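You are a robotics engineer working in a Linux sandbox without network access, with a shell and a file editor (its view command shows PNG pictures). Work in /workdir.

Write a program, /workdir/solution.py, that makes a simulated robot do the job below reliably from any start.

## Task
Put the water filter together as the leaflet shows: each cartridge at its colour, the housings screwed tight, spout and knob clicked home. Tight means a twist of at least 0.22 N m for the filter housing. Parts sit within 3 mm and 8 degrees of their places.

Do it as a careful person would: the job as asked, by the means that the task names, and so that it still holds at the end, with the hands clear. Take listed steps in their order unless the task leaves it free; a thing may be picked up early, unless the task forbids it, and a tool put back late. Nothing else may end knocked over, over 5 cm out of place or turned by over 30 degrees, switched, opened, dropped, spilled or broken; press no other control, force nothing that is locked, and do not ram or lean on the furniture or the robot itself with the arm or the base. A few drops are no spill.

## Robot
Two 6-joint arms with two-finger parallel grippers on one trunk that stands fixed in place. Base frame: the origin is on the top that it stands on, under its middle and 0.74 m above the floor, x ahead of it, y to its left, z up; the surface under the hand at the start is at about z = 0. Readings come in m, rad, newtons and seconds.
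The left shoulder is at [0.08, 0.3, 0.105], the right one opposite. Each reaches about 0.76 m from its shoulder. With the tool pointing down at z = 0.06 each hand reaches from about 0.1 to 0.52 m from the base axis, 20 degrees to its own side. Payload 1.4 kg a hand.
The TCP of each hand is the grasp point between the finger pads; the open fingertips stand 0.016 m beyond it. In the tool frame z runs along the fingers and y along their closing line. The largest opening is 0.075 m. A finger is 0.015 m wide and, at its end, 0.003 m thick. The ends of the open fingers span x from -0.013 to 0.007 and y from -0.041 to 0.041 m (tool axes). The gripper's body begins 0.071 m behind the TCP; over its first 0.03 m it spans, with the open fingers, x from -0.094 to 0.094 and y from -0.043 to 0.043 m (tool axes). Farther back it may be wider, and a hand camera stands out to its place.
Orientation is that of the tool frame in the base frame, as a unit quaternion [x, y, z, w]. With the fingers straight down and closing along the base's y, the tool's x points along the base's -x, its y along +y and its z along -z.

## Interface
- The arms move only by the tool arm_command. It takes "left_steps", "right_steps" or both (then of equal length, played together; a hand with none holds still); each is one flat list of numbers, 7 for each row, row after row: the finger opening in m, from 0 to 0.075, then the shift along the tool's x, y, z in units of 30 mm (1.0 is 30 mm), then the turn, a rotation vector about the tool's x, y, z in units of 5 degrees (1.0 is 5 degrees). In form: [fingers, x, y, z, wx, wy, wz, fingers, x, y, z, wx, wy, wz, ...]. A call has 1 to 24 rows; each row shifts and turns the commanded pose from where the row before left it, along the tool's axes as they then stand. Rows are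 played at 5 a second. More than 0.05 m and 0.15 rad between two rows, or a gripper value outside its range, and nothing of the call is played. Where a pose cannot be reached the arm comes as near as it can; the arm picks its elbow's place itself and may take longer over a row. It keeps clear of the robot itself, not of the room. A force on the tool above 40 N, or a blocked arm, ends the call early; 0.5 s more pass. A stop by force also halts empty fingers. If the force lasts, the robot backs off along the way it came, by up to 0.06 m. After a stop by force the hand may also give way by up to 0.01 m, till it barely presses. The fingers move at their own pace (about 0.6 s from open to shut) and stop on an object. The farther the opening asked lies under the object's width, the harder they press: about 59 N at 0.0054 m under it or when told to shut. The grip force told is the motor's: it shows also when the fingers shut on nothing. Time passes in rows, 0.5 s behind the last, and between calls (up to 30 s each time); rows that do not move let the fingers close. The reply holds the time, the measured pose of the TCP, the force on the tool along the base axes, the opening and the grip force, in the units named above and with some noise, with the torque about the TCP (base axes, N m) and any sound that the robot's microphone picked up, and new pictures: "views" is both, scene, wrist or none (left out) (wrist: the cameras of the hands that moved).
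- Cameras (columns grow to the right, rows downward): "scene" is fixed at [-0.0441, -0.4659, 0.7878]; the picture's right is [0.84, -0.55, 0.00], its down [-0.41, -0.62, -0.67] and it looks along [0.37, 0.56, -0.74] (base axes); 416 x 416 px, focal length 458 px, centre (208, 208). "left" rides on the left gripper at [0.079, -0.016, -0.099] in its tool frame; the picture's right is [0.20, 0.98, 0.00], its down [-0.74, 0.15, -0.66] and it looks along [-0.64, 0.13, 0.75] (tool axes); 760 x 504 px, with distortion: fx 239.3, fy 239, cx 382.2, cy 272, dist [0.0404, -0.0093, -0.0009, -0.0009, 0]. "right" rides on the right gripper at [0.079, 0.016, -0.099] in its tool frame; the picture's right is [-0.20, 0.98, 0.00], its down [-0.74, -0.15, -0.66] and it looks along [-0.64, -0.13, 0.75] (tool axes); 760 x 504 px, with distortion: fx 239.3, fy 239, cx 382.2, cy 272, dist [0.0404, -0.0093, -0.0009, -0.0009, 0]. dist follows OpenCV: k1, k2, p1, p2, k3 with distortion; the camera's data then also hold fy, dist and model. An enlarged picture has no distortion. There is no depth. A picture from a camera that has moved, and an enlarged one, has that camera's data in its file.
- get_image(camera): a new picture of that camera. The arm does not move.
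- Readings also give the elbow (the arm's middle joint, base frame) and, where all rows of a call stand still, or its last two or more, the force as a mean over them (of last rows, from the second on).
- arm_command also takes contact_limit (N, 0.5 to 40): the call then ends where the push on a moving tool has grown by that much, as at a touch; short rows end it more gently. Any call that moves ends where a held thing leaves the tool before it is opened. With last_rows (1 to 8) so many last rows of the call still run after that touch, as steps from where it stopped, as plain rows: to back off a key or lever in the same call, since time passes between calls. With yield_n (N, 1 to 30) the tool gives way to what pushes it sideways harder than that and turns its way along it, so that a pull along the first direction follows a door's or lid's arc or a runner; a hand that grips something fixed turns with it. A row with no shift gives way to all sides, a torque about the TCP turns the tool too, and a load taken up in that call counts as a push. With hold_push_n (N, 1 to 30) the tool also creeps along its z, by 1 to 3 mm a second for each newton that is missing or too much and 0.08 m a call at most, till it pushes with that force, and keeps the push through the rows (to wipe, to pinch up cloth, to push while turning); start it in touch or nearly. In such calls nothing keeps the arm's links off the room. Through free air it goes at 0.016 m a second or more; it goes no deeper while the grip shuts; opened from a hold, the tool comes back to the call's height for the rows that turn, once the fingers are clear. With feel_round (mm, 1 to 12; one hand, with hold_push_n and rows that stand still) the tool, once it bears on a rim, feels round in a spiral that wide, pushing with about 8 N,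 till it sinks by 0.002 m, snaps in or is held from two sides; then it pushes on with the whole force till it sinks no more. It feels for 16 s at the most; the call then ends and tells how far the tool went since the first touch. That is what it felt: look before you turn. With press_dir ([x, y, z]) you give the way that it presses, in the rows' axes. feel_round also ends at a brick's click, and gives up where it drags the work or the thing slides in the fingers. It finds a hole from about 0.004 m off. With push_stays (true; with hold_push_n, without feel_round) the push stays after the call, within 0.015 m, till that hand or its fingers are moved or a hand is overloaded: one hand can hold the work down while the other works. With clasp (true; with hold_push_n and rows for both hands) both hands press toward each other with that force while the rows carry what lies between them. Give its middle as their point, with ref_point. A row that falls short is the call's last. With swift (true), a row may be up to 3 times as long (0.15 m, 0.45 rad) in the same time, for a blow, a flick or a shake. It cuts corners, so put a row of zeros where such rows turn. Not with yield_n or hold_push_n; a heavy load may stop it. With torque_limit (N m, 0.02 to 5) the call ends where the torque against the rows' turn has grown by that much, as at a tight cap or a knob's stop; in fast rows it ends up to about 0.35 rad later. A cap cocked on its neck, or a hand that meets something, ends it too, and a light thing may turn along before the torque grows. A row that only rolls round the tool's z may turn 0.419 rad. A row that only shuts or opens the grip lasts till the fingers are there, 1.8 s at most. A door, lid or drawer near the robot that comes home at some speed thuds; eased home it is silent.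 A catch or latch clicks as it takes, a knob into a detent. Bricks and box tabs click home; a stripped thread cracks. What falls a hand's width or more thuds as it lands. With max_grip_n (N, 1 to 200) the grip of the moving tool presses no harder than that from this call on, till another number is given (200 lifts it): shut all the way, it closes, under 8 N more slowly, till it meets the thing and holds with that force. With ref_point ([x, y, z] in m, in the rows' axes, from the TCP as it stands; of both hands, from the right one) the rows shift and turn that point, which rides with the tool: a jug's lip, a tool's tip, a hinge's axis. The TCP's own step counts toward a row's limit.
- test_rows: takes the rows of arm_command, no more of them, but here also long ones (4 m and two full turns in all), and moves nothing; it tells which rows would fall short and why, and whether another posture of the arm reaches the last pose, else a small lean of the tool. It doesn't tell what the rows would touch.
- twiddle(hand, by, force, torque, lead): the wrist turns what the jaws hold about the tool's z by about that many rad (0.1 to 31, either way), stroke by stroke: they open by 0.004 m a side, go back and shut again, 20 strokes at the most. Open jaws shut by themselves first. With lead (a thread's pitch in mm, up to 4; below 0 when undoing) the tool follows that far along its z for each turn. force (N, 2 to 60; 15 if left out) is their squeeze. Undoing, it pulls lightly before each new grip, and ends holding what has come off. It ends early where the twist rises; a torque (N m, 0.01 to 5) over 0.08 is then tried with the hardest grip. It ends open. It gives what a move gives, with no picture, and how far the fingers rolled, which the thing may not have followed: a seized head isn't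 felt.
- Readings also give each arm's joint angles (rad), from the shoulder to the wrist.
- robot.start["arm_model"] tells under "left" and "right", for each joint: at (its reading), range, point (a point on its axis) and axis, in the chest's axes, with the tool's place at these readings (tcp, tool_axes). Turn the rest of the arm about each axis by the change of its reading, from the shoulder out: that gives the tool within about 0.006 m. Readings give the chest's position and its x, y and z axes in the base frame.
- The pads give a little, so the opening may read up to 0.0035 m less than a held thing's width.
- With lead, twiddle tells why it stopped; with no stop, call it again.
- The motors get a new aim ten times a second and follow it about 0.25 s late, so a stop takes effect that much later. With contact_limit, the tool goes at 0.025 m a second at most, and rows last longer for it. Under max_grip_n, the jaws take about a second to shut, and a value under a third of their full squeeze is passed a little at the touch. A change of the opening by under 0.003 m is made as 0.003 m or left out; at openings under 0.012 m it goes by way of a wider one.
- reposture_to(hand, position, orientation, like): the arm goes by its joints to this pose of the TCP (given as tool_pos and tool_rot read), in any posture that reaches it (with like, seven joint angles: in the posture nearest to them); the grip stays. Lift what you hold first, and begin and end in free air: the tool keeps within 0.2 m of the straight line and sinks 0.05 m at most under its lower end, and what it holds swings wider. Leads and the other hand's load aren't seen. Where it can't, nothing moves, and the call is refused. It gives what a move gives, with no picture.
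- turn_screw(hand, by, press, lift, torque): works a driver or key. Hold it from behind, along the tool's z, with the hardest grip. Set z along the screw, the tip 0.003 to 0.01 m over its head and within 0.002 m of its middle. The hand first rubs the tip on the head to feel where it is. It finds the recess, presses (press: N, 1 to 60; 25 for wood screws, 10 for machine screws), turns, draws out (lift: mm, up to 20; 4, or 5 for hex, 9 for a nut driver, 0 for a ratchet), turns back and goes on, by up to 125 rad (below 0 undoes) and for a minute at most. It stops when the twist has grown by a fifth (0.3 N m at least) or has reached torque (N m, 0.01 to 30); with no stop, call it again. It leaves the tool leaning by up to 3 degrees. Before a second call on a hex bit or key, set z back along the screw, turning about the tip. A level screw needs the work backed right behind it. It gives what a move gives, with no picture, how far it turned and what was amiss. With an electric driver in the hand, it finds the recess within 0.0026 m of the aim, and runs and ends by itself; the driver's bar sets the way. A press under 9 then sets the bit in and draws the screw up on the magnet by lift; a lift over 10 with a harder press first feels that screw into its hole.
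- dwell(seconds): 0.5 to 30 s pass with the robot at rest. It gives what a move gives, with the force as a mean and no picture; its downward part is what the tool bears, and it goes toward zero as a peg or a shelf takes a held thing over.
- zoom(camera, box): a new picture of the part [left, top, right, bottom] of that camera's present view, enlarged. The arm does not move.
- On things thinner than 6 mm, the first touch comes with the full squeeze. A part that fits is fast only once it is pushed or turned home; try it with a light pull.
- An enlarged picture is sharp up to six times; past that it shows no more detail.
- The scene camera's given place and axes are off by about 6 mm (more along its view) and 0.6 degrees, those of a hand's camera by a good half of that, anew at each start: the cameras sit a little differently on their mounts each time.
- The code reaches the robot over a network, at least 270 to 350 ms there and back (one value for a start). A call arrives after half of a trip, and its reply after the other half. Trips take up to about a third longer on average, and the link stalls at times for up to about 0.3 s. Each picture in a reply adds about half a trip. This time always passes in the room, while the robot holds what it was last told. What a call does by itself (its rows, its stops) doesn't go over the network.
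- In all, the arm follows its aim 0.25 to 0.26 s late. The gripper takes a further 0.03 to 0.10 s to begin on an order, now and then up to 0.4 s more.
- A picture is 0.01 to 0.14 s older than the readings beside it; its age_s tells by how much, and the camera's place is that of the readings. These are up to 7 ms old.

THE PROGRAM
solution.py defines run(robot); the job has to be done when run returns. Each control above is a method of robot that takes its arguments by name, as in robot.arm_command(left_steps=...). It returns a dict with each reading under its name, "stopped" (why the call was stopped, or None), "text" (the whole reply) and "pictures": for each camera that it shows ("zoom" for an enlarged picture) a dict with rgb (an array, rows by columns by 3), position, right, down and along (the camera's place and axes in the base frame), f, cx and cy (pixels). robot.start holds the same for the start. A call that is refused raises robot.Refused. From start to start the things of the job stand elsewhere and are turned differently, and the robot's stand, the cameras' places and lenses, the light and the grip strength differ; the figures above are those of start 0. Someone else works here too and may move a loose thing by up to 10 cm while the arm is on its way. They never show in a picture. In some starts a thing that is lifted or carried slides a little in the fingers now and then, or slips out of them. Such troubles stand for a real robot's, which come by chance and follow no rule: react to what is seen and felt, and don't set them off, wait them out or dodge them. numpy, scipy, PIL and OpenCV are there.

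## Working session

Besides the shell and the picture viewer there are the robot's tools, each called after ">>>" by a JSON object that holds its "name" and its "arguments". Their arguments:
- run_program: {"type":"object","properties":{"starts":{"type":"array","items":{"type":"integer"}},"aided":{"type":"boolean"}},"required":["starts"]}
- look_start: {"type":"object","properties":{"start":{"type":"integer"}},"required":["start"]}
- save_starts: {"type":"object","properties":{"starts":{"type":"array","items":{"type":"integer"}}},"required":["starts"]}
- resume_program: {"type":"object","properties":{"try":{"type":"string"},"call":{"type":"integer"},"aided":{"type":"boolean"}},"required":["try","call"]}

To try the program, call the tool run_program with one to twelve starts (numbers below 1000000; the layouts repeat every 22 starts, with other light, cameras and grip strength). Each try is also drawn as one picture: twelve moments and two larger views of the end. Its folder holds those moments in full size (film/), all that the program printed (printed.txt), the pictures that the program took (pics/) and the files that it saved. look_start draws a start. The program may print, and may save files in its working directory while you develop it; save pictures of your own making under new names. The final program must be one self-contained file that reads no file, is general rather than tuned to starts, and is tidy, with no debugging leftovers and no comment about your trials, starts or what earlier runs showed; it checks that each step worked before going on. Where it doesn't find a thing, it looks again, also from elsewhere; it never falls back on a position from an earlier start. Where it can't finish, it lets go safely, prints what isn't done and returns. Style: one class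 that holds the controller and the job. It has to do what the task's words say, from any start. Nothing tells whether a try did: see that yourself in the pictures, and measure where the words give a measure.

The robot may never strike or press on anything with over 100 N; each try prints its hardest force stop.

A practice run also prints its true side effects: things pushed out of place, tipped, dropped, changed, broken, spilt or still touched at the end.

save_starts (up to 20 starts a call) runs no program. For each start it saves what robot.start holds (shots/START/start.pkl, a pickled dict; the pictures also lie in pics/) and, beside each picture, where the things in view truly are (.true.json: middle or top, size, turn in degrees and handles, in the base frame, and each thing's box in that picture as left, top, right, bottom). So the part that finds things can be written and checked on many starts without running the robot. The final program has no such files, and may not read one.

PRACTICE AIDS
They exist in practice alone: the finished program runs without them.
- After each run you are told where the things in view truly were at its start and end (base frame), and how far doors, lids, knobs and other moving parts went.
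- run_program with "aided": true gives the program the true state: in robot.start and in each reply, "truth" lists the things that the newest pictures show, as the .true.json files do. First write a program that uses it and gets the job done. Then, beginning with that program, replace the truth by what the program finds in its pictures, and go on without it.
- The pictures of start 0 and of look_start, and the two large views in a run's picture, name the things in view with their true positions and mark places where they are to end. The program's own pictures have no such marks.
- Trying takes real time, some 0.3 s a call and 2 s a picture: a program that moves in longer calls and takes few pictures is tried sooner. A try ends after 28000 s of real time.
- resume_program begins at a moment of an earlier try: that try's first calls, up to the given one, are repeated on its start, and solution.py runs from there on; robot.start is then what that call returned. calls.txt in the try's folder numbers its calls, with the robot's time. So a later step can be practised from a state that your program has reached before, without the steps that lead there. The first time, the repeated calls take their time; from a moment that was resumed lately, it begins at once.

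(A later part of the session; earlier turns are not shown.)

View /workdir/pics/m.png

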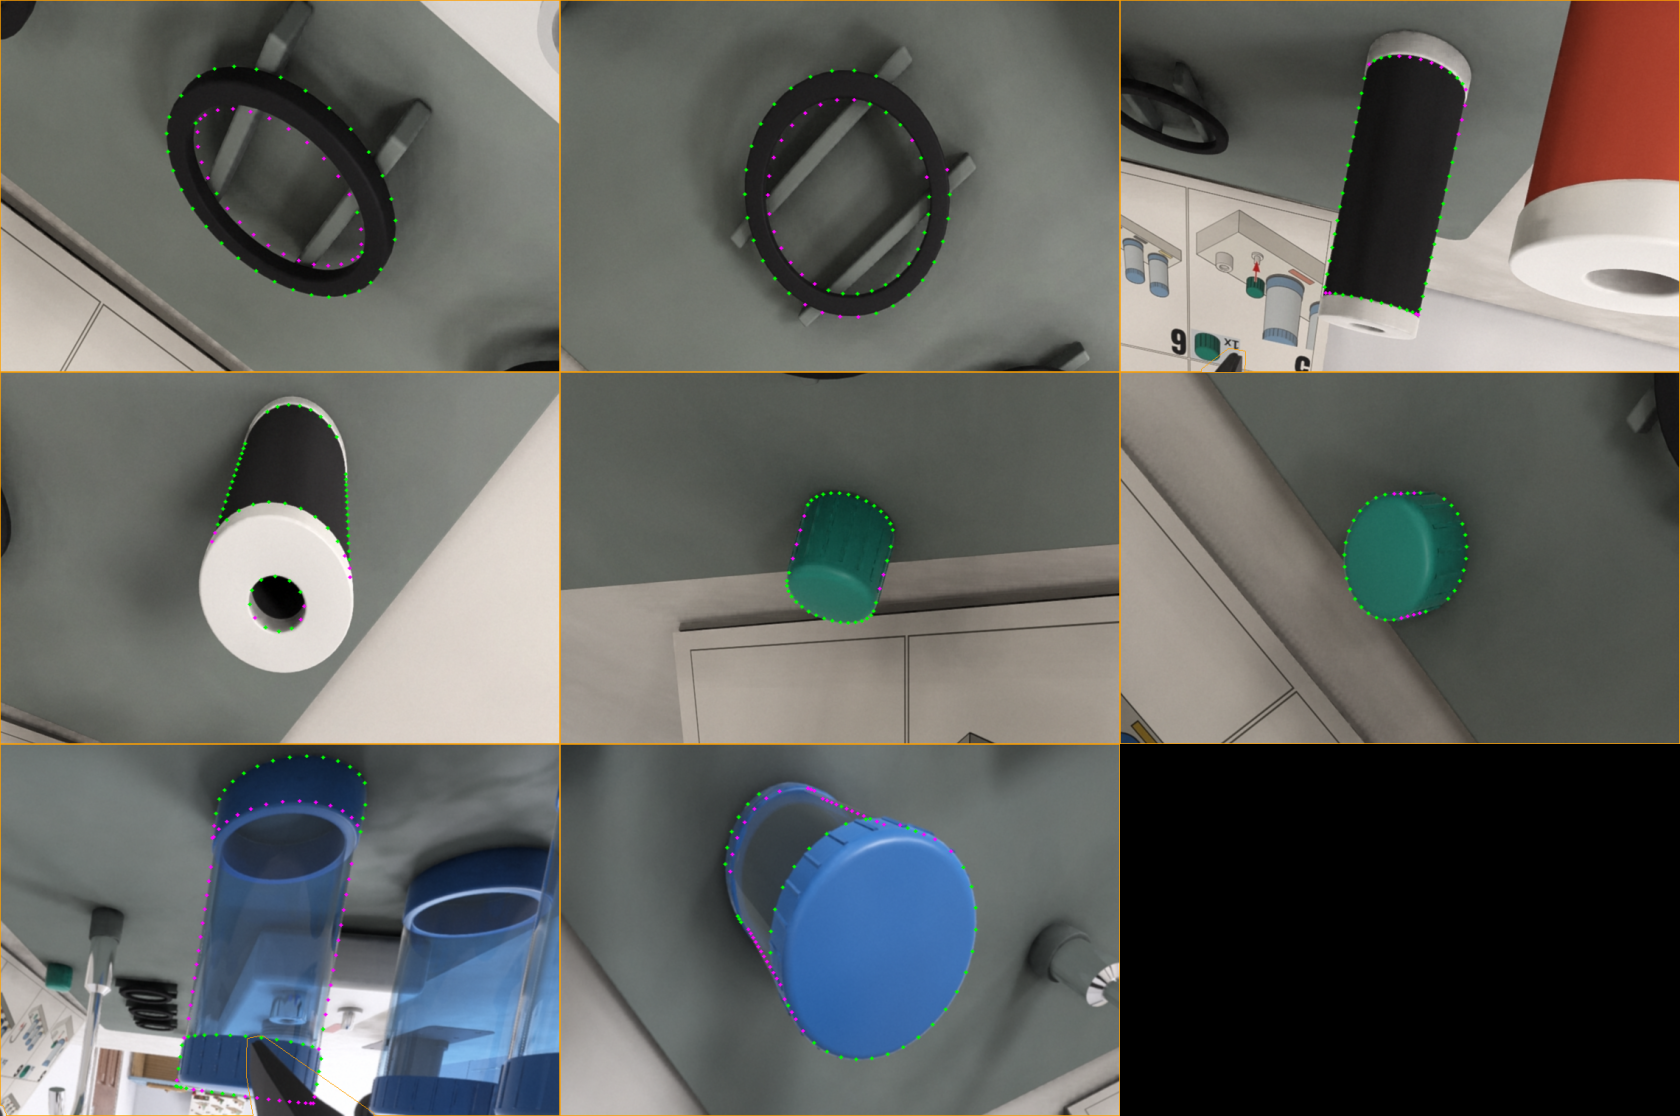

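```bash
cd /workdir/dev; ls -la . src; wc -l src/*.py; cat src/10_geometry.py src/20_arm.py
```

```text
.:
total 444136
drwxr-xr-x 4 agent agent      4096 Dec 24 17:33 .
drwxr-xr-x 7 agent agent      4096 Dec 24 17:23 ..
drwxr-xr-x 2 agent agent      4096 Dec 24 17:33 __pycache__
-rw-r--r-- 1 agent agent       146 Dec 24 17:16 build.py
-rw-r--r-- 1 agent agent      1044 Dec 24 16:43 cam.py
-rw-r--r-- 1 agent agent       555 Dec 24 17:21 d0.py
-rw-r--r-- 1 agent agent       297 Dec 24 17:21 d1.py
-rw-r--r-- 1 agent agent       560 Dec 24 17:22 d2.py
-rw-r--r-- 1 agent agent      2173 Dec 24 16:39 dv.py
-rw-r--r-- 1 agent agent      1036 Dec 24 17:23 ed.py
-rw-r--r-- 1 agent agent      5647 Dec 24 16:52 edges.py
-rw-r--r-- 1 agent agent      3119 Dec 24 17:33 ex.py
-rw-r--r-- 1 agent agent       701 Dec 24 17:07 f0.py
-rw-r--r-- 1 agent agent      4059 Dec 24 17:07 f1.py
-rw-r--r-- 1 agent agent       584 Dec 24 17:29 g0.py
-rw-r--r-- 1 agent agent       659 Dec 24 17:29 g1.py
-rw-r--r-- 1 agent agent       900 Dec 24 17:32 g2.py
-rw-r--r-- 1 agent agent       747 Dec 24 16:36 k0.py
-rw-r--r-- 1 agent agent      2310 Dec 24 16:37 kin.py
-rw-r--r-- 1 agent agent     50152 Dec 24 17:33 main.py
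-rw-r--r-- 1 agent agent       617 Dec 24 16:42 mont.py
-rw-r--r-- 1 agent agent       616 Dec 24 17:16 s0.py
drwxr-xr-x 2 agent agent      4096 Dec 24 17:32 src
-rw-r--r-- 1 agent agent      1114 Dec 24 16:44 t1.py
-rw-r--r-- 1 agent agent      8735 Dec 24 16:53 t1.txt
-rw-r--r-- 1 agent agent      1938 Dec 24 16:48 t2.py
-rw-r--r-- 1 agent agent      1683 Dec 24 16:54 t2.txt
-rw-r--r-- 1 agent agent      2510 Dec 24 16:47 t3.py
-rw-r--r-- 1 agent agent      3983 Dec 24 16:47 t3a.txt
-rw-r--r-- 1 agent agent      3982 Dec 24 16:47 t3b.txt
-rw-r--r-- 1 agent agent       733 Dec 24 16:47 t4.py
-rw-r--r-- 1 agent agent      3418 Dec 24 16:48 t5.py
-rw-r--r-- 1 agent agent      1626 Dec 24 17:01 t6.py
-rw-r--r-- 1 agent agent      3824 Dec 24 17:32 tool.py
-rw-r--r-- 1 agent agent       354 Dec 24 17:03 v0.py
-rw-r--r-- 1 agent agent       845 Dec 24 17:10 v1.py
-rw-r--r-- 1 agent agent       164 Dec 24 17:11 v2.py
-rw-r--r-- 1 agent agent 152294551 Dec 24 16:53 views.pkl
-rw-r--r-- 1 agent agent 151138468 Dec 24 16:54 views1.pkl
-rw-r--r-- 1 agent agent 151138468 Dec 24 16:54 views2.pkl

src:
total 76
drwxr-xr-x 2 agent agent 4096 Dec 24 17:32 .
drwxr-xr-x 4 agent agent 4096 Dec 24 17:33 ..
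-rw-r--r-- 1 agent agent 4320 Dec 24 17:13 10_geometry.py
-rw-r--r-- 1 agent agent 9815 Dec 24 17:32 20_arm.py
-rw-r--r-- 1 agent agent 9475 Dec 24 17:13 30_vision.py
-rw-r--r-- 1 agent agent 6214 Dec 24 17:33 40_product.py
-rw-r--r-- 1 agent agent 9213 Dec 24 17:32 60_motion.py
-rw-r--r-- 1 agent agent 8433 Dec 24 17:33 70_looking.py
-rw-r--r-- 1 agent agent 2683 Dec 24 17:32 80_hands.py
  123 src/10_geometry.py
  192 src/20_arm.py
  190 src/30_vision.py
  105 src/40_product.py
  187 src/60_motion.py
  157 src/70_looking.py
   52 src/80_hands.py
 1006 total
"""Puts the three-stage water filter together with two soft, roughly calibrated arms.

Places are kept in the frame of the filter base: origin on the table under its middle, y along it
toward the first stage, z up. The base is the landmark by which cameras and arms are calibrated.
Poses are 4x4 matrices; a part's frame lies in the middle of its lower end, z along its axis.
"""
import math
from types import SimpleNamespace as Record

import cv2
import numpy as np
from scipy.spatial.transform import Rotation

X, Y, Z = np.eye(3)
ORIGIN = np.zeros(3)


# ---------------------------------------------------------------- geometry

def norm(v):
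    return np.linalg.norm(v, axis=-1)


def unit(v):
    return v / np.maximum(norm(v), 1e-12)[..., None]


def dot(a, b):
    return np.sum(a * b, -1)


def turn(axis, angle=1.0):
    """Rotation matrices for the rotation vectors axis * angle."""
    v = np.asarray(axis) * np.asarray(angle)[..., None]
    size = norm(v)[..., None, None]
    k = np.cross(np.eye(3), unit(v)[..., None, :])
    return np.eye(3) + np.sin(size) * k + (1 - np.cos(size)) * (k @ k)


def frame(place=ORIGIN, axes=np.eye(3)):
    pose = np.zeros(np.broadcast_shapes(np.shape(place)[:-1], np.shape(axes)[:-2]) + (4, 4))
    pose[..., :3, :3], pose[..., :3, 3], pose[..., 3, 3] = axes, place, 1
    return pose


def inverse(pose):
    back = np.swapaxes(pose[..., :3, :3], -1, -2)
    return frame(-(back @ pose[..., :3, 3:])[..., 0], back)


def apply(pose, points):
    return np.asarray(points) @ np.swapaxes(pose[..., :3, :3], -1, -2) + pose[..., None, :3, 3]


def shifted(pose, by):
    return frame(pose[..., :3, 3] + by, pose[..., :3, :3])


def nudged(pose, step):
    """The pose shifted by step[:3] and turned about its own origin by step[3:]."""
    return frame(pose[:3, 3] + step[..., :3], turn(step[..., 3:]) @ pose[:3, :3])


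def step_between(a, b):
    return np.r_[b[:3, 3] - a[:3, 3], Rotation.from_matrix(b[:3, :3] @ a[:3, :3].T).as_rotvec()]


def aligned(a, b):
    """The shortest rotation that takes direction a to direction b."""
    axis = np.cross(a, b)
    return turn(unit(axis) if norm(axis) > 1e-9 else X, math.atan2(norm(axis), a @ b))


def grid(*ranges):
    return np.stack(np.meshgrid(*ranges, indexing='ij'), -1).reshape(-1, len(ranges))


def box(middle, half, axes=np.eye(3)):
    return Record(pose=frame(middle, axes), half=np.array(half, float), round=False)


def rod(a, b, radius):
    a, b = np.array(a, float), np.array(b, float)
    return Record(pose=frame((a + b) / 2, aligned(Z, unit(b - a))),
                  half=np.array([radius, radius, norm(b - a) / 2]), round=True)


def placed(pose, solids):
    return [Record(pose=pose @ s.pose, half=s.half, round=s.round) for s in solids]


def distance(points, solids):
    """Signed distance of each point from the nearest solid, 0.1 m at the most."""
    flat = points.reshape(-1, 3).astype(np.float32).T
    least = np.full(flat.shape[1], 0.1, np.float32)
    for solid in solids:
        to_solid = inverse(solid.pose).astype(np.float32)
        x, y, z = np.abs(to_solid[:3, :3] @ flat + to_solid[:3, 3:])
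        hx, hy, hz = solid.half.tolist()
        over = (np.sqrt(x * x + y * y) - hx, z - hz) if solid.round else (x - hx, y - hy, z - hz)
        outside = np.sqrt(sum(np.maximum(o, 0) ** 2 for o in over))
        least = np.minimum(least, np.where(outside > 0, outside, np.maximum.reduce(over)))
    return least.reshape(points.shape[:-1])


def hidden(eye, points, solids, margin=0.002):
    """Which points have a solid, grown by the margin, between them and the eye."""
    result = np.zeros(len(points), bool)
    for solid in solids:
        to_solid = inverse(solid.pose)
        start = apply(to_solid, eye[None])[0]
        ray = apply(to_solid, points) - start + 1e-12
        half = solid.half + margin
        cuts = np.stack([(-half - start) / ray, (half - start) / ray])
        enter = np.maximum(cuts.min(0).max(1), 0)
        leave = np.minimum(cuts.max(0).min(1), 1 - 3 * abs(margin) / norm(ray))
        hit = enter < leave
        if solid.round:
            nearest = np.clip(-(ray[:, :2] @ start[:2]) / dot(ray[:, :2], ray[:, :2]), enter, leave)
            hit &= norm(start[:2] + nearest[:, None] * ray[:, :2]) < half[0]
        result |= hit
    return result


# ---------------------------------------------------------------- the arms

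JOINT_AXES = np.array([Z, Y, Y, Y, Z, X])
JOINT_PLACES = np.array([(0, 0, 0), (0.02, 0, 0.105), (0, 0, 0.264), (0.245, 0, 0.06), (0.074, 0, 0), (0, 0, 0)])
FLANGE = frame((0.1663, 0, -0.044), turn(Y, math.pi / 2))
LOWEST = np.array([-2.0, -1.2, -1.5359, -1.5359, -1.5359, -2.0595])
HIGHEST = np.array([2.0, 2.0595, 1.2, 1.5359, 1.5359, 2.0595])
USUAL = np.array([0, 0.2, -0.2, 1.0, 0, 0])
FRICTION = np.array([3.3, 8, 10, 8, 7, 6]) / 1000           # rad by which each joint trails its aim
BACKLASH = 0.003
LINK_MASSES = np.array([0, 1.4, 1.0, 0.45, 0.4, 0.7])
LINK_MIDDLES = np.array([(0, 0, 0, 1), (0, 0, 0.132, 1), (0.1225, 0, 0.03, 1), (0.037, 0, 0, 1),
                         (0.02, 0, 0, 1), (0.075, 0, -0.005, 1)])
WIDEST = 0.075
DOWN = turn(Y, math.pi)

# What makes an arm lie elsewhere than it reads: for each joint an offset, a gain, bending and play
# under gravity, and play against its motion; then shift and turn of the foot and of the camera.
ERROR_MEAN = np.r_[[0] * 6, 0, 6, -4, -10, -2, 0, [0] * 12, -2, [0] * 5, 0, 0, 0, 0, -15, 0, [0] * 6] / 1000
ERROR_SPREAD = np.r_[25, 25, 25, 30, 30, 30, [10] * 6, 3, 4, 4, 15, 15, 15, [4] * 6, 2, 1, 1, 1, 2, 2,
                     15, 15, 5, 8, 9, 20, 0.7, 0.7, 0.7, 4, 4, 4] / 1000
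JOINT_SCATTER = 0.002                                       # rad left unexplained by that model

# A finger's sections in the tool frame (mm): z, its far edge in x, its thickness. Its near face is x = 7.
FINGER = np.array([(16, -4, 3), (9, -10.5, 4.2), (0, -18.5, 5.8), (-11, -28, 7.7), (-20, -36, 11),
                   (-34, -49, 17), (-46, -65, 22), (-56, -96, 28), (-70, -96, 29)])
# The edges of a finger that its own camera sees as the outline (mm).
FINGER_OUTER = np.array([(6.9, 2.8, 15.9), (6.9, 5.7, -0.1), (7.1, 7.5, -11), (7.3, 10.8, -19.6),
                         (7.3, 15.4, -30.5), (7.4, 21.1, -44.2), (6.2, 25, -51.2)])
FINGER_INNER = np.array([(-3.2, 0.2, 17.1), (-10.5, 0.2, 9.2), (-18, 0.2, 0.7), (-34.2, 1.3, -17.7),
                         (-49.9, 2.3, -35.4)])


def links(q):
    """Frames of the six links and of the tool, seen from the arm's foot."""
    joints = frame(JOINT_PLACES, turn(JOINT_AXES, q))
    frames = [joints[..., 0, :, :]]
    for i in range(1, 6):
        frames.append(frames[-1] @ joints[..., i, :, :])
    return np.stack(frames + [frames[-1] @ FLANGE], -3)


def joint_angles(tool):
    """Angles that give the tool this pose seen from the foot, and how far the elbow is still bent."""
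    hand = tool @ inverse(FLANGE)
    wrist = hand[..., :3, 3]
    swing = np.arctan2(wrist[..., 1], wrist[..., 0])
    axes = turn(Z, -swing) @ hand[..., :3, :3]
    pitch = (np.arctan2(-axes[..., 2, 0], axes[..., 0, 0]) + math.pi / 2) % math.tau - math.pi / 2
    out = norm(wrist[..., :2]) - 0.02 - 0.074 * np.cos(pitch)
    up = wrist[..., 2] - 0.105 + 0.074 * np.sin(pitch)
    upper, fore, span = 0.264, math.hypot(0.245, 0.06), np.hypot(out, up)
    above = np.arccos(np.clip((upper ** 2 + span ** 2 - fore ** 2) / (2 * upper * span), -1, 1))
    below = np.arccos(np.clip((fore ** 2 + span ** 2 - upper ** 2) / (2 * fore * span), -1, 1))
    shoulder = math.pi / 2 - np.arctan2(up, out) - above
    forearm = math.atan2(0.06, 0.245) - np.arctan2(up, out) + below
    q = [swing, shoulder, forearm - shoulder, pitch - forearm, np.arcsin(np.clip(axes[..., 1, 0], -1, 1)),
         np.arctan2(-axes[..., 1, 2], axes[..., 1, 1])]
    return np.stack(q, -1), above + below


def new_arm(name):
    side = 1 if name == 'left' else -1
    right, down = unit(np.array([0.2032 * side, 0.9791, -0.0003])), np.array([-0.7386, 0.1532 * side, -0.6565])
    along = unit(np.cross(right, down))
    mount = frame((0.079, -0.0163 * side, -0.099), np.c_[right, np.cross(along, right), along])
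    foot = frame((0.06, 0.3 * side, 0))
    return Record(name=name, side=side, told_foot=foot, told_mount=mount, foot=foot, mount=mount,
                  errors=ERROR_MEAN.copy(), doubt=np.diag(ERROR_SPREAD ** 2), sightings=[],
                  local=np.zeros(6), local_q=USUAL, q=None, lag=np.zeros(6), way=np.zeros(6),
                  opening=WIDEST, width=WIDEST, held=None, in_hand=None)


def error_terms(q, way):
    frames = links(q)[..., :6, :, :]
    moments = (frames @ LINK_MIDDLES[:, :, None])[..., :3, 0] * LINK_MASSES[:, None]
    borne = np.cumsum(LINK_MASSES[::-1])[::-1]
    lever = np.cumsum(moments[..., ::-1, :], -2)[..., ::-1, :] - borne[:, None] * frames[..., :3, 3]
    load = dot((frames[..., :3, :3] @ JOINT_AXES[:, :, None])[..., 0], np.cross(lever, -9.81 * Z))
    return np.stack([np.ones_like(q), q - USUAL, load, np.tanh(load / 0.05), way + 0 * q], -2)


def angle_errors(arm, q, way, local=True):
    errors = np.sum(error_terms(q, way) * arm.errors[:30].reshape(5, 6), -2)
    return errors + local * arm.local * np.exp(-8 * norm(q - arm.local_q) ** 2)[..., None]


def true_foot(arm):
    return nudged(arm.foot, arm.errors[30:36])


def true_links(arm, q=None, way=None, local=True):
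    """Where the links and the tool truly are at these readings."""
    q, way = arm.q if q is None else q, arm.way if way is None else way
    return true_foot(arm) @ links(q + angle_errors(arm, q, way, local))


def tool_pose(arm, q=None):
    return true_links(arm, q)[..., 6, :, :]


def readings_for(arm, tool, way=None):
    """The readings at which the tool truly has this pose, and the room (rad) left to the limits."""
    true, bend = joint_angles(inverse(true_foot(arm)) @ tool)
    q = true
    for _ in range(2):
        q = true - angle_errors(arm, q, arm.way if way is None else way)
    return q, np.minimum(np.minimum(q - LOWEST, HIGHEST - q).min(-1), bend / 2 - 0.15)


def camera_model(arm, q, way, local=False):
    """The hand camera's pose, and how it changes with the arm's errors and with its joints."""
    frames = true_links(arm, q, way, local)
    camera = frames[6] @ nudged(arm.mount, arm.errors[36:])

    def turning(axes, about):
        return np.vstack([np.cross(axes, camera[:3, 3] - about).T, axes.T])

    by_joint = turning((frames[:6, :3, :3] @ JOINT_AXES[:, :, None])[..., 0], frames[:6, :3, 3])
    by_error = np.hstack([by_joint * term for term in error_terms(q, way)]
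                         + [np.eye(6)[:, :3], turning(np.eye(3), true_foot(arm)[:3, 3]),
                            np.kron(np.eye(2), frames[6, :3, :3])])
    return camera, by_error, by_joint


def model_scatter(by_joint):
    return by_joint @ by_joint.T * JOINT_SCATTER ** 2 + np.diag([0.0003] * 3 + [0.001] * 3) ** 2


def calibrate(arm):
    """Fits the arm's errors to all its sightings of the base; the last one also corrects it locally."""
    if not arm.sightings:
        return
    for _ in range(2):
        weight = np.diag(ERROR_SPREAD ** -2.0)
        pull = weight @ (ERROR_MEAN - arm.errors)
        for seen in arm.sightings:
            camera, by_error, by_joint = camera_model(arm, seen.q, seen.way)
            soften = np.linalg.inv(np.eye(6) + seen.weight @ model_scatter(by_joint))
            miss = step_between(camera, seen.pose)
            known = soften @ seen.weight
            trust = 1.0 if seen is arm.sightings[-1] else 1 / (1 + miss @ known @ miss / 40)
            weight += trust * by_error.T @ known @ by_error
            pull += trust * by_error.T @ (known @ miss + soften @ seen.pull)
        arm.doubt = np.linalg.inv(weight)
        arm.errors = arm.errors + arm.doubt @ pull
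    seen = arm.sightings[-1]
    camera, _, by_joint = camera_model(arm, seen.q, seen.way)
    weight = by_joint.T @ seen.weight @ by_joint + np.eye(6) / (1.5 * JOINT_SCATTER) ** 2
    arm.local = np.linalg.solve(weight, by_joint.T @ (seen.weight @ step_between(camera, seen.pose) + seen.pull))
    arm.local_q = seen.q


def finger_points(opening):
    """Points (m) on the skin of the two fingers, one array for each."""
    points = [(x, y, z) for z, far, thick in FINGER for y in (0.03 * (16 - z), thick)
              for x in np.linspace(far, 7, 2 + int((7 - far) / (10 if z > -30 else 22)))]
    return [(np.array(points) / 1000 + Y * opening / 2) * [1, side, 1] for side in (1, -1)]


def hand_balls(arm, opening):
    """The hand as balls (x, y, z, radius) in the tool frame."""
    lens = np.array([0.088, -0.018 * arm.side, -0.111])
    balls = [(*p, 0) for finger in finger_points(opening) for p in finger]
    balls += [(x, y, -0.078, 0.016) for x in np.linspace(-0.082, -0.005, 5) for y in (-0.033, -0.011, 0.011, 0.033)]
    balls += [(-0.044, 0, z, 0.034) for z in (-0.11, -0.135)] + [(*lens, 0.022)]
    balls += [(*p, 0.013) for p in np.linspace((-0.005, 0, -0.122), lens, 5)[:-1]]
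    return np.array(balls)


def link_balls(frames):
    """Upper arm, forearm and wrist as balls of 0.048 m."""
    shoulder, elbow, fore_end, wrist = (frames[..., i, :3, 3] for i in (1, 2, 3, 4))
    spans = [(shoulder, elbow, (0.45, 0.7, 1)), (elbow, fore_end, (0.25, 0.5, 0.75, 1)), (fore_end, wrist, (0.5, 1))]
    return np.stack([a + (b - a) * share for a, b, shares in spans for share in shares], -2)


def arm_solids(arm, q=None):
    frames = true_links(arm, q)
    joints = frames[1:5, :3, 3]
    reach = arm.width / 2 + 0.029
    hand = [box((-0.044, 0, -0.07), (0.052, reach, 0.022)), rod((-0.044, 0, -0.09), (-0.044, 0, -0.2), 0.04),
            box((-0.018, 0, -0.016), (0.028, reach - 0.012, 0.033)), box((0.05, 0, -0.114), (0.055, 0.032, 0.018))]
    return [rod(a - 0.04 * unit(b - a), b + 0.04 * unit(b - a), 0.05) for a, b in zip(joints, joints[1:])] \
        + placed(frames[6], hand)


def tool_axes(heading, tilt):
    """Fingers down, their tips leaning by the tilt toward the heading, the camera on the other side."""
    return turn(Z, heading) @ turn(Y, -np.asarray(tilt)) @ DOWN
```

```bash
cd /workdir/dev; cat src/30_vision.py src/40_product.py
```

```text
# ---------------------------------------------------------------- pictures

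# Weights of red, green and blue whose sum falls from the inside of an edge to its outside.
LIGHT = np.ones(3) / 3
INK = -np.array([0, 0.3, 0.7])


def new_view(picture):
    left, _, right = np.linalg.svd(np.c_[picture['right'], picture['down'], picture['along']])
    return Record(image=cv2.GaussianBlur(picture['rgb'].astype(np.float32), (0, 0), 0.6),
                  pose=frame(picture['position'], left @ right), bend=picture.get('dist'),
                  focal=np.array([picture['f'], picture.get('fy', picture['f'])]),
                  centre=np.array([picture['cx'], picture['cy']]) - 0.5,
                  free=np.ones(picture['rgb'].shape[:2], np.uint8), solids=[], arm=None)


def project(view, points):
    """Pixels of the points; those far to the side or behind land outside the picture."""
    local = (points - view.pose[:3, 3]) @ view.pose[:3, :3]
    depth = np.maximum(local[..., 2], 0.25 * norm(local[..., :2]) + 1e-9)
    x, y = local[..., 0] / depth, local[..., 1] / depth
    if view.bend is not None:
        k1, k2, p1, p2, _ = view.bend
        r2 = np.minimum(x * x + y * y, 4.5)
        scale = 1 + r2 * (k1 + r2 * k2)
        x, y = x * scale + 2 * p1 * x * y + p2 * (r2 + 2 * x * x), y * scale + p1 * (r2 + 2 * y * y) + 2 * p2 * x * y
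    return np.stack([x, y], -1) * view.focal + view.centre


def sample(image, pixels, how=cv2.INTER_LINEAR):
    """The image's values at the pixels, zero outside it."""
    flat = pixels.reshape(-1, 2).astype(np.float32)
    rows = np.resize(flat, (len(flat) // 1024 + 1, 1024, 2))
    values = cv2.remap(image, rows, None, how).reshape((-1,) + image.shape[2:])
    return values[:len(flat)].reshape(pixels.shape[:-1] + image.shape[2:])


def mask_hand(view, tool, opening):
    """Marks what the camera's own hand covers."""
    palm = grid((-0.1, -0.04, 0.009), np.linspace(-1, 1, 7) * (opening / 2 + 0.031), (-0.061, -0.09))
    for piece in finger_points(opening) + [palm]:
        pixels = np.clip(project(view, apply(tool, piece)), -5000, 5000).astype(np.int32)
        cv2.fillConvexPoly(view.free, cv2.convexHull(pixels), 0)
    view.free = cv2.erode(view.free, np.ones((7, 7), np.uint8))


def in_sight(view, points, solids=()):
    return (sample(view.free, project(view, points), cv2.INTER_NEAREST) > 0) \
        & ~hidden(view.pose[:3, 3], points, view.solids + list(solids))


def edge_rows(points, tangents, outward, colour, keep=True):
    """Edge points as rows: place, direction, the way out of the thing, colour weights."""
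    rows = np.hstack(np.broadcast_arrays(points, tangents, outward, colour))
    return rows[np.broadcast_to(keep, len(rows))]


def line(a, b, count, outward, colour, keep=True):
    shares = (np.arange(count)[:, None] + 0.5) / count
    return edge_rows(a + shares * (b - a), unit(b - a), outward, colour, keep)


def spokes(count):
    angles = np.arange(count) * math.tau / count
    return np.c_[np.cos(angles), np.sin(angles), 0 * angles]


def circle(middle, radius, count, colour, keep=True):
    out = spokes(count)
    return edge_rows(middle + radius * out, np.cross(Z, out), out, colour, keep)


def grazing(a, b, radius, eye, side):
    """The normal with which a ray from the eye grazes a rod, on the side that is given."""
    along = unit(b - a)
    to_eye = eye - a - along * ((eye - a) @ along)
    across = unit(np.cross(along, to_eye))
    share = min(radius / norm(to_eye), 1.0)
    return unit(to_eye) * share + across * math.copysign(math.sqrt(1 - share ** 2), across @ side)


def slab_outline(slab, rounding, corner, eye, spacing, colour):
    """The outline of an upright box with rounded edges, without its corners."""
    rows = []
    for across, along in ((X, Y), (Y, X)):
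        half = along * (slab.half @ along - corner)
        for face in (across, -across):
            for lid in (Z, -Z):
                middle = slab.pose[:3, 3] + (face + lid) * (slab.half - rounding)
                out = grazing(middle - half, middle + half, rounding, eye, face + lid)
                rows.append(line(middle - half + rounding * out, middle + half + rounding * out,
                                 int(2 * norm(half) / spacing), out, colour, out @ face >= 0 and out @ lid >= 0))
    return np.vstack(rows)


def moved(pose, edges):
    axes = pose[:3, :3].T
    return np.hstack([apply(pose, edges[:, :3]), edges[:, 3:6] @ axes, edges[:, 6:9] @ axes, edges[:, 9:]])


def trace(view, edges, reach):
    """Seeks each edge point across its edge, within reach pixels.

    Gives by how many pixels the edge lies off, how that changes with the point's place, and
    whether an edge was there.
    """
    pixels = project(view, edges[:, :3])
    slopes = (project(view, edges[:, None, :3] + 1e-5 * np.eye(3)) - pixels[:, None]) / 1e-5
    along = unit(np.einsum('nk,nkj->nj', edges[:, 3:6], slopes))
    across = along[:, ::-1] * [1, -1]
    across *= np.where(np.einsum('nk,nkj,nj->n', edges[:, 6:9], slopes, across) < 0, -1, 1)[:, None]
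    offsets = np.arange(-reach - 1.5, reach + 1.6, 0.5)
    profile = sum(dot(sample(view.image, (pixels + k * along)[:, None] + offsets[:, None] * across[:, None]),
                      edges[:, None, 9:]) for k in (-1, 0, 1)) / 3
    fall = profile[:, :-4] - profile[:, 4:]
    offsets = offsets[3:-3]
    peak = (fall[:, 1:-1] >= fall[:, :-2]) & (fall[:, 1:-1] > fall[:, 2:])
    merit = np.where(peak, fall[:, 1:-1] / (abs(profile[:, 3:-3]) + 25), 0) / (1 + 0.5 * (offsets / reach) ** 2)
    best = np.argmax(merit >= 0.6 * merit.max(1, keepdims=True), 1)
    rows = np.arange(len(best))
    before, at, after = (fall[rows, best + i] for i in range(3))
    off = offsets[best] + 0.25 * np.clip((before - after) / np.minimum(before - 2 * at + after, -1e-6), -1, 1)
    return off, np.einsum('nkj,nj->nk', slopes, across), peak[rows, best] & (at > 10)


def fit_pose(pose, prior, doubt, evidence, reaches, sign=1):
    """Lays edges on pictures by moving a thing (sign 1) or the camera (sign -1).

    evidence(pose, reach) lists views with the edges that they should show. The prior pose and its
    covariance hold what the pictures leave open.
    """
    prior_weight = np.linalg.inv(doubt)
    for reach in reaches:
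        offs, slopes, expected = [np.zeros(0)], [np.zeros((0, 6))], 0
        for view, edges in evidence(pose, reach):
            if len(edges):
                off, slope, found = trace(view, edges, reach)
                offs.append(off[found])
                slopes.append(sign * np.hstack([slope, np.cross(edges[:, :3] - pose[:3, 3], slope)])[found])
                expected += len(edges)
        off, slope = np.concatenate(offs), np.vstack(slopes)
        step, home = np.zeros(6), step_between(pose, prior)
        for scale in (reach, reach / 2, reach / 4, reach / 4):
            trust = 1 / (1 + ((off - slope @ step) / scale) ** 2) / max(0.8, reach / 3) ** 2
            weight = slope.T @ (trust[:, None] * slope)
            step = np.linalg.solve(weight + prior_weight, slope.T @ (trust * off) + prior_weight @ home)
        pose = nudged(pose, step)
    left = off - slope @ step
    good = int(np.sum(abs(left) < reaches[-1] / 2))
    return Record(pose=pose, weight=weight, pull=slope.T @ (trust * left), good=good,
                  share=good / max(expected, 1), doubt=np.linalg.inv(weight + prior_weight))


def best_move(view, edges, moves, width):
    """Of these rigid moves, the one that lays the edges on the most contrast, width pixels to each side."""
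    rays = edges[:, :3] - view.pose[:3, 3]
    out = unit(np.cross(rays, edges[:, 3:6]))
    out *= (np.sign(dot(out, edges[:, 6:9])) * width * norm(rays) / view.focal[0])[:, None]
    scores = []
    for batch in np.array_split(moves, len(moves) // 1000 + 1):
        pixels = [project(view, apply(batch, edges[:, :3] + side * out)) for side in (-1, 1)]
        inner, outer = (dot(sample(view.image, p), edges[:, 9:]) for p in pixels)
        free = sample(view.free, pixels[0], cv2.INTER_NEAREST) * sample(view.free, pixels[1], cv2.INTER_NEAREST)
        scores.append(np.sum(np.clip(inner - outer, -30, 50) * free, 1))
    return moves[np.argmax(np.concatenate(scores))]


def fit_mount(arm, views):
    """Finds the camera's true place on the hand from the outline of the open fingers."""
    view = Record(**{**vars(views[0]), 'image': np.mean([v.image for v in views], 0), 'pose': arm.told_mount,
                     'free': np.ones_like(views[0].free)})
    rows = []
    for mirror in ([1, 1, 1], [1, -1, 1]):
        outer, inner = ((corners / 1000 + Y * WIDEST / 2) * mirror for corners in (FINGER_OUTER, FINGER_INNER))
        rows += [line(a, b, 5, Y * mirror, -LIGHT) for a, b in zip(outer, outer[1:])]
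        rows += [line(a, b, 4, -Y * mirror, -LIGHT) for a, b in zip(inner, inner[1:])]
        rows.append(line(outer[0] - 0.0026 * Y * mirror, outer[0], 1, Z, -LIGHT))
    edges, axes = np.vstack(rows), arm.told_mount[:3, :3]
    across = np.arange(-0.012, 0.0121, 0.0015)
    move = best_move(view, edges, frame(grid(across, across, np.arange(-0.022, 0.0221, 0.002)) @ axes.T), 3)

    def evidence(pose, _):
        view.pose = pose
        return [(view, edges)]

    spread = np.kron(np.eye(2), axes) * [0.003, 0.003, 0.006, 0.003, 0.003, 0.003]
    return fit_pose(inverse(move) @ arm.told_mount, arm.told_mount, spread @ spread.T, evidence,
                    (6, 4, 3, 2, 1.5), -1)


# ---------------------------------------------------------------- the filter and its parts

BASE_TOP, BOARD_TOP = 0.0455, 0.01
BASE = box((0, 0, (BOARD_TOP + BASE_TOP) / 2), (0.05, 0.165, (BASE_TOP - BOARD_TOP) / 2))
BOARD = box((0.0743, -0.0003, BOARD_TOP / 2), (0.165, 0.36, BOARD_TOP / 2))
TABLE = box((0, 0, -0.5), (2, 2, 0.5))
# The hands stay over the work: off the leaflet that leans behind the board, and off whatever is beyond.
SURROUNDINGS = [box((0.443, 0, 0.072), (0.1, 0.31, 0.2), turn(Y, 0.52)), box((0.92, 0, 0), (0.5, 2, 2)),
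                box((0, 1.19, 0), (2, 0.5, 2)), box((0, -1.19, 0), (2, 0.5, 2))]
NECKS = np.array([(0, y, BASE_TOP) for y in (0.12, 0.038, -0.044)])
LABELS = NECKS - 0.0387 * X
NECK_TOP, SPIGOT_TOP = 0.0615, 0.08
STEM, STEM_TOP = np.array([-0.026, -0.114, BASE_TOP]), 0.06
SOCKET, SOCKET_TOP = np.array([0.02, -0.138, BASE_TOP]), 0.063
HOLDER, HOLDER_TOP = np.array([0.15, -0.16, BOARD_TOP]), 0.028
RAIL_TOP = 0.019
RAILS = [box((0.135, y + side, 0.0145), (0.031, 0.002, 0.0045)) for y in (0.195, 0.103, 0.011) for side in (-0.0135, 0.0135)]


def post(foot, top, radius):
    return rod(foot, (foot[0], foot[1], top), radius)


FITTINGS = [post(neck, top, radius) for neck in NECKS for top, radius in ((NECK_TOP, 0.022), (SPIGOT_TOP, 0.006))] \
    + [post(STEM, STEM_TOP, 0.004), post(SOCKET, SOCKET_TOP, 0.012), post(HOLDER, HOLDER_TOP, 0.011)] + RAILS

HUES = {'yellow': np.array([0.5, 0.5, -1]), 'red': np.array([1, -0.5, -0.5]), 'black': -LIGHT,
        'blue': np.array([-1, 0, 1]), 'teal': np.array([-1, 0.7, 0.3])}
SPOUT_LINE = np.array([(0, 0, z) for z in np.arange(0.056, 0.112, 0.008)]
                      + [(0.032 - 0.032 * math.cos(a), 0, 0.1165 + 0.032 * math.sin(a)) for a in np.linspace(0, 2.9, 12)])


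def round_kind(name, radius, length, **details):
    skin = [(*(radius * out + z * Z), 0) for z in np.linspace(0, length, 2 + int(length / 0.02)) for out in spokes(12)]
    return Record(name=name, radius=radius, length=length, solids=[rod(ORIGIN, length * Z, radius)],
                  skin=np.array(skin), **details)


# Grips: heights on the part's axis, tilts of the tool against it (degrees), how far beyond the TCP
# the part is pinched, and the squeeze. Rise: how far above its seat a part is clear of what it goes on.
SEAL = round_kind('seal', 0.028, 0.004, heights=(0.002,), tilts=(0, 10, 20), pinch=0.010, squeeze=3, rise=0.038)
CARTRIDGE = round_kind('cartridge', 0.018, 0.09, heights=(0.076, 0.06, 0.045), tilts=range(-60, 61, 15),
                       pinch=0.002, squeeze=30, rise=0.022)
HOUSING = round_kind('housing', 0.027, 0.112, heights=(0.1, 0.075, 0.056), tilts=range(-60, 61, 15),
                     pinch=0.002, squeeze=30, rise=0.108)
KNOB = round_kind('knob', 0.013, 0.022, heights=(0.013,), tilts=range(-45, 46, 15), pinch=0.008, squeeze=40, rise=0.016)
SPOUT = Record(name='spout', radius=0.009, length=0.153, heights=(0.036,), tilts=(45, 60), pinch=0.002, squeeze=200,
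               rise=0.021, solids=[rod(ORIGIN, 0.05 * Z, 0.009), rod(0.05 * Z, SPOUT_LINE[7], 0.0045)]
               + [rod(a, b, 0.0055) for a, b in zip(SPOUT_LINE[7::2], SPOUT_LINE[8::2] * 2 - SPOUT_LINE[7::2])],
               skin=np.array([(0, 0, z, 0.009) for z in (0.009, 0.022, 0.035, 0.048)] + [(*p, 0.006) for p in SPOUT_LINE]))


def band_edges(eye, radius, ends, colour, capped=(False, False), count=10):
    """The outline of a coloured stretch of a round part. An end that is not capped shows its near rim only."""
    low, high = ends[0] * Z, ends[1] * Z
    sides = [grazing(low, high, radius, eye, sign * np.cross(Z, eye)) for sign in (1, -1)]
    rows = [line(low + radius * out, high + radius * out, count, out, colour, norm(eye[:2]) > 1.2 * radius) for out in sides]
    for end, way, cap in zip((low, high), (-Z, Z), capped):
        rim = circle(end, radius, 32, colour)
        facing = dot(rim[:, 6:9], unit(eye - rim[:, :3]))
        if cap and (eye - end) @ way > 0:
            rim = rim[facing < 0]
            rim[:, 6:9] += way
        else:
            rim = rim[facing > 0.12]
            rim[:, 6:9] = way
        rows.append(rim)
    return np.vstack(rows)


def part_edges(part, eye):
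    """The edges that the part shows to an eye, both in the part's frame."""
    kind, colour = part.kind, HUES.get(part.colour)
    if kind is SEAL:
        near, far = (0.004, 0) if eye[2] > 0 else (0, 0.004)
        hole = circle(ORIGIN, 0.023, 32, colour)
        hole[:, 2] = np.where(dot(hole[:, 6:9], eye - hole[:, :3]) > 0, near, far)
        hole[:, 6:9] *= -1
        return np.vstack([band_edges(eye, 0.028, (0, 0.004), colour, (True, True), 1), hole])
    if kind is CARTRIDGE:
        bores = [circle(z * Z, 0.0065, 12, -LIGHT, way * unit(eye - z * Z)[2] > 0.35) for z, way in ((0, -1), (0.09, 1))]
        return np.vstack([band_edges(eye, 0.0177, (0.008, 0.082), colour, count=16)] + bores)
    if kind is HOUSING:
        cap = band_edges(eye, 0.0268, (0.092, 0.1115), colour, (False, True), 4)
        collar = band_edges(eye, 0.0268, (0, 0.014), colour, (True, False), 3)
        rows = np.vstack([cap, collar])
        rows[(rows[:, 2] > 0.013) & (rows[:, 2] < 0.093) & (abs(rows[:, 8]) == 1), 9:] = (-1, 0, 0.5)
        tube = band_edges(eye, 0.0257, (0.02, 0.086), colour, count=12)
        return np.vstack([rows, tube[abs(tube[:, 5]) > 0.5]])
    return band_edges(eye, 0.013, (0.0003, 0.0212), colour, (True, True), 5)


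def station_edges(eye, rough=False):
    """Edges of base, board and labels. A rough search leaves out the edge that the leaflet stands near."""
    board = slab_outline(BOARD, 0.003, 0.025, eye, 0.016, -LIGHT)
    rows = [slab_outline(BASE, 0.0059, 0.008, eye, 0.008, LIGHT), board[~(rough & (board[:, 0] > 0.225))]]
    for neck, label in zip(NECKS, LABELS):
        for side in (1, -1):
            long_side, short_side = label + side * 0.0054 * X, label + side * 0.0199 * Y
            rows.append(line(long_side - 0.017 * Y, long_side + 0.017 * Y, 8, side * X, INK))
            rows.append(line(short_side - 0.004 * X, short_side + 0.004 * X, 4, side * Y, INK))
        rows.append(circle(neck + (SPIGOT_TOP - BASE_TOP) * Z, 0.003, 8, -LIGHT))
    return np.vstack(rows)
```

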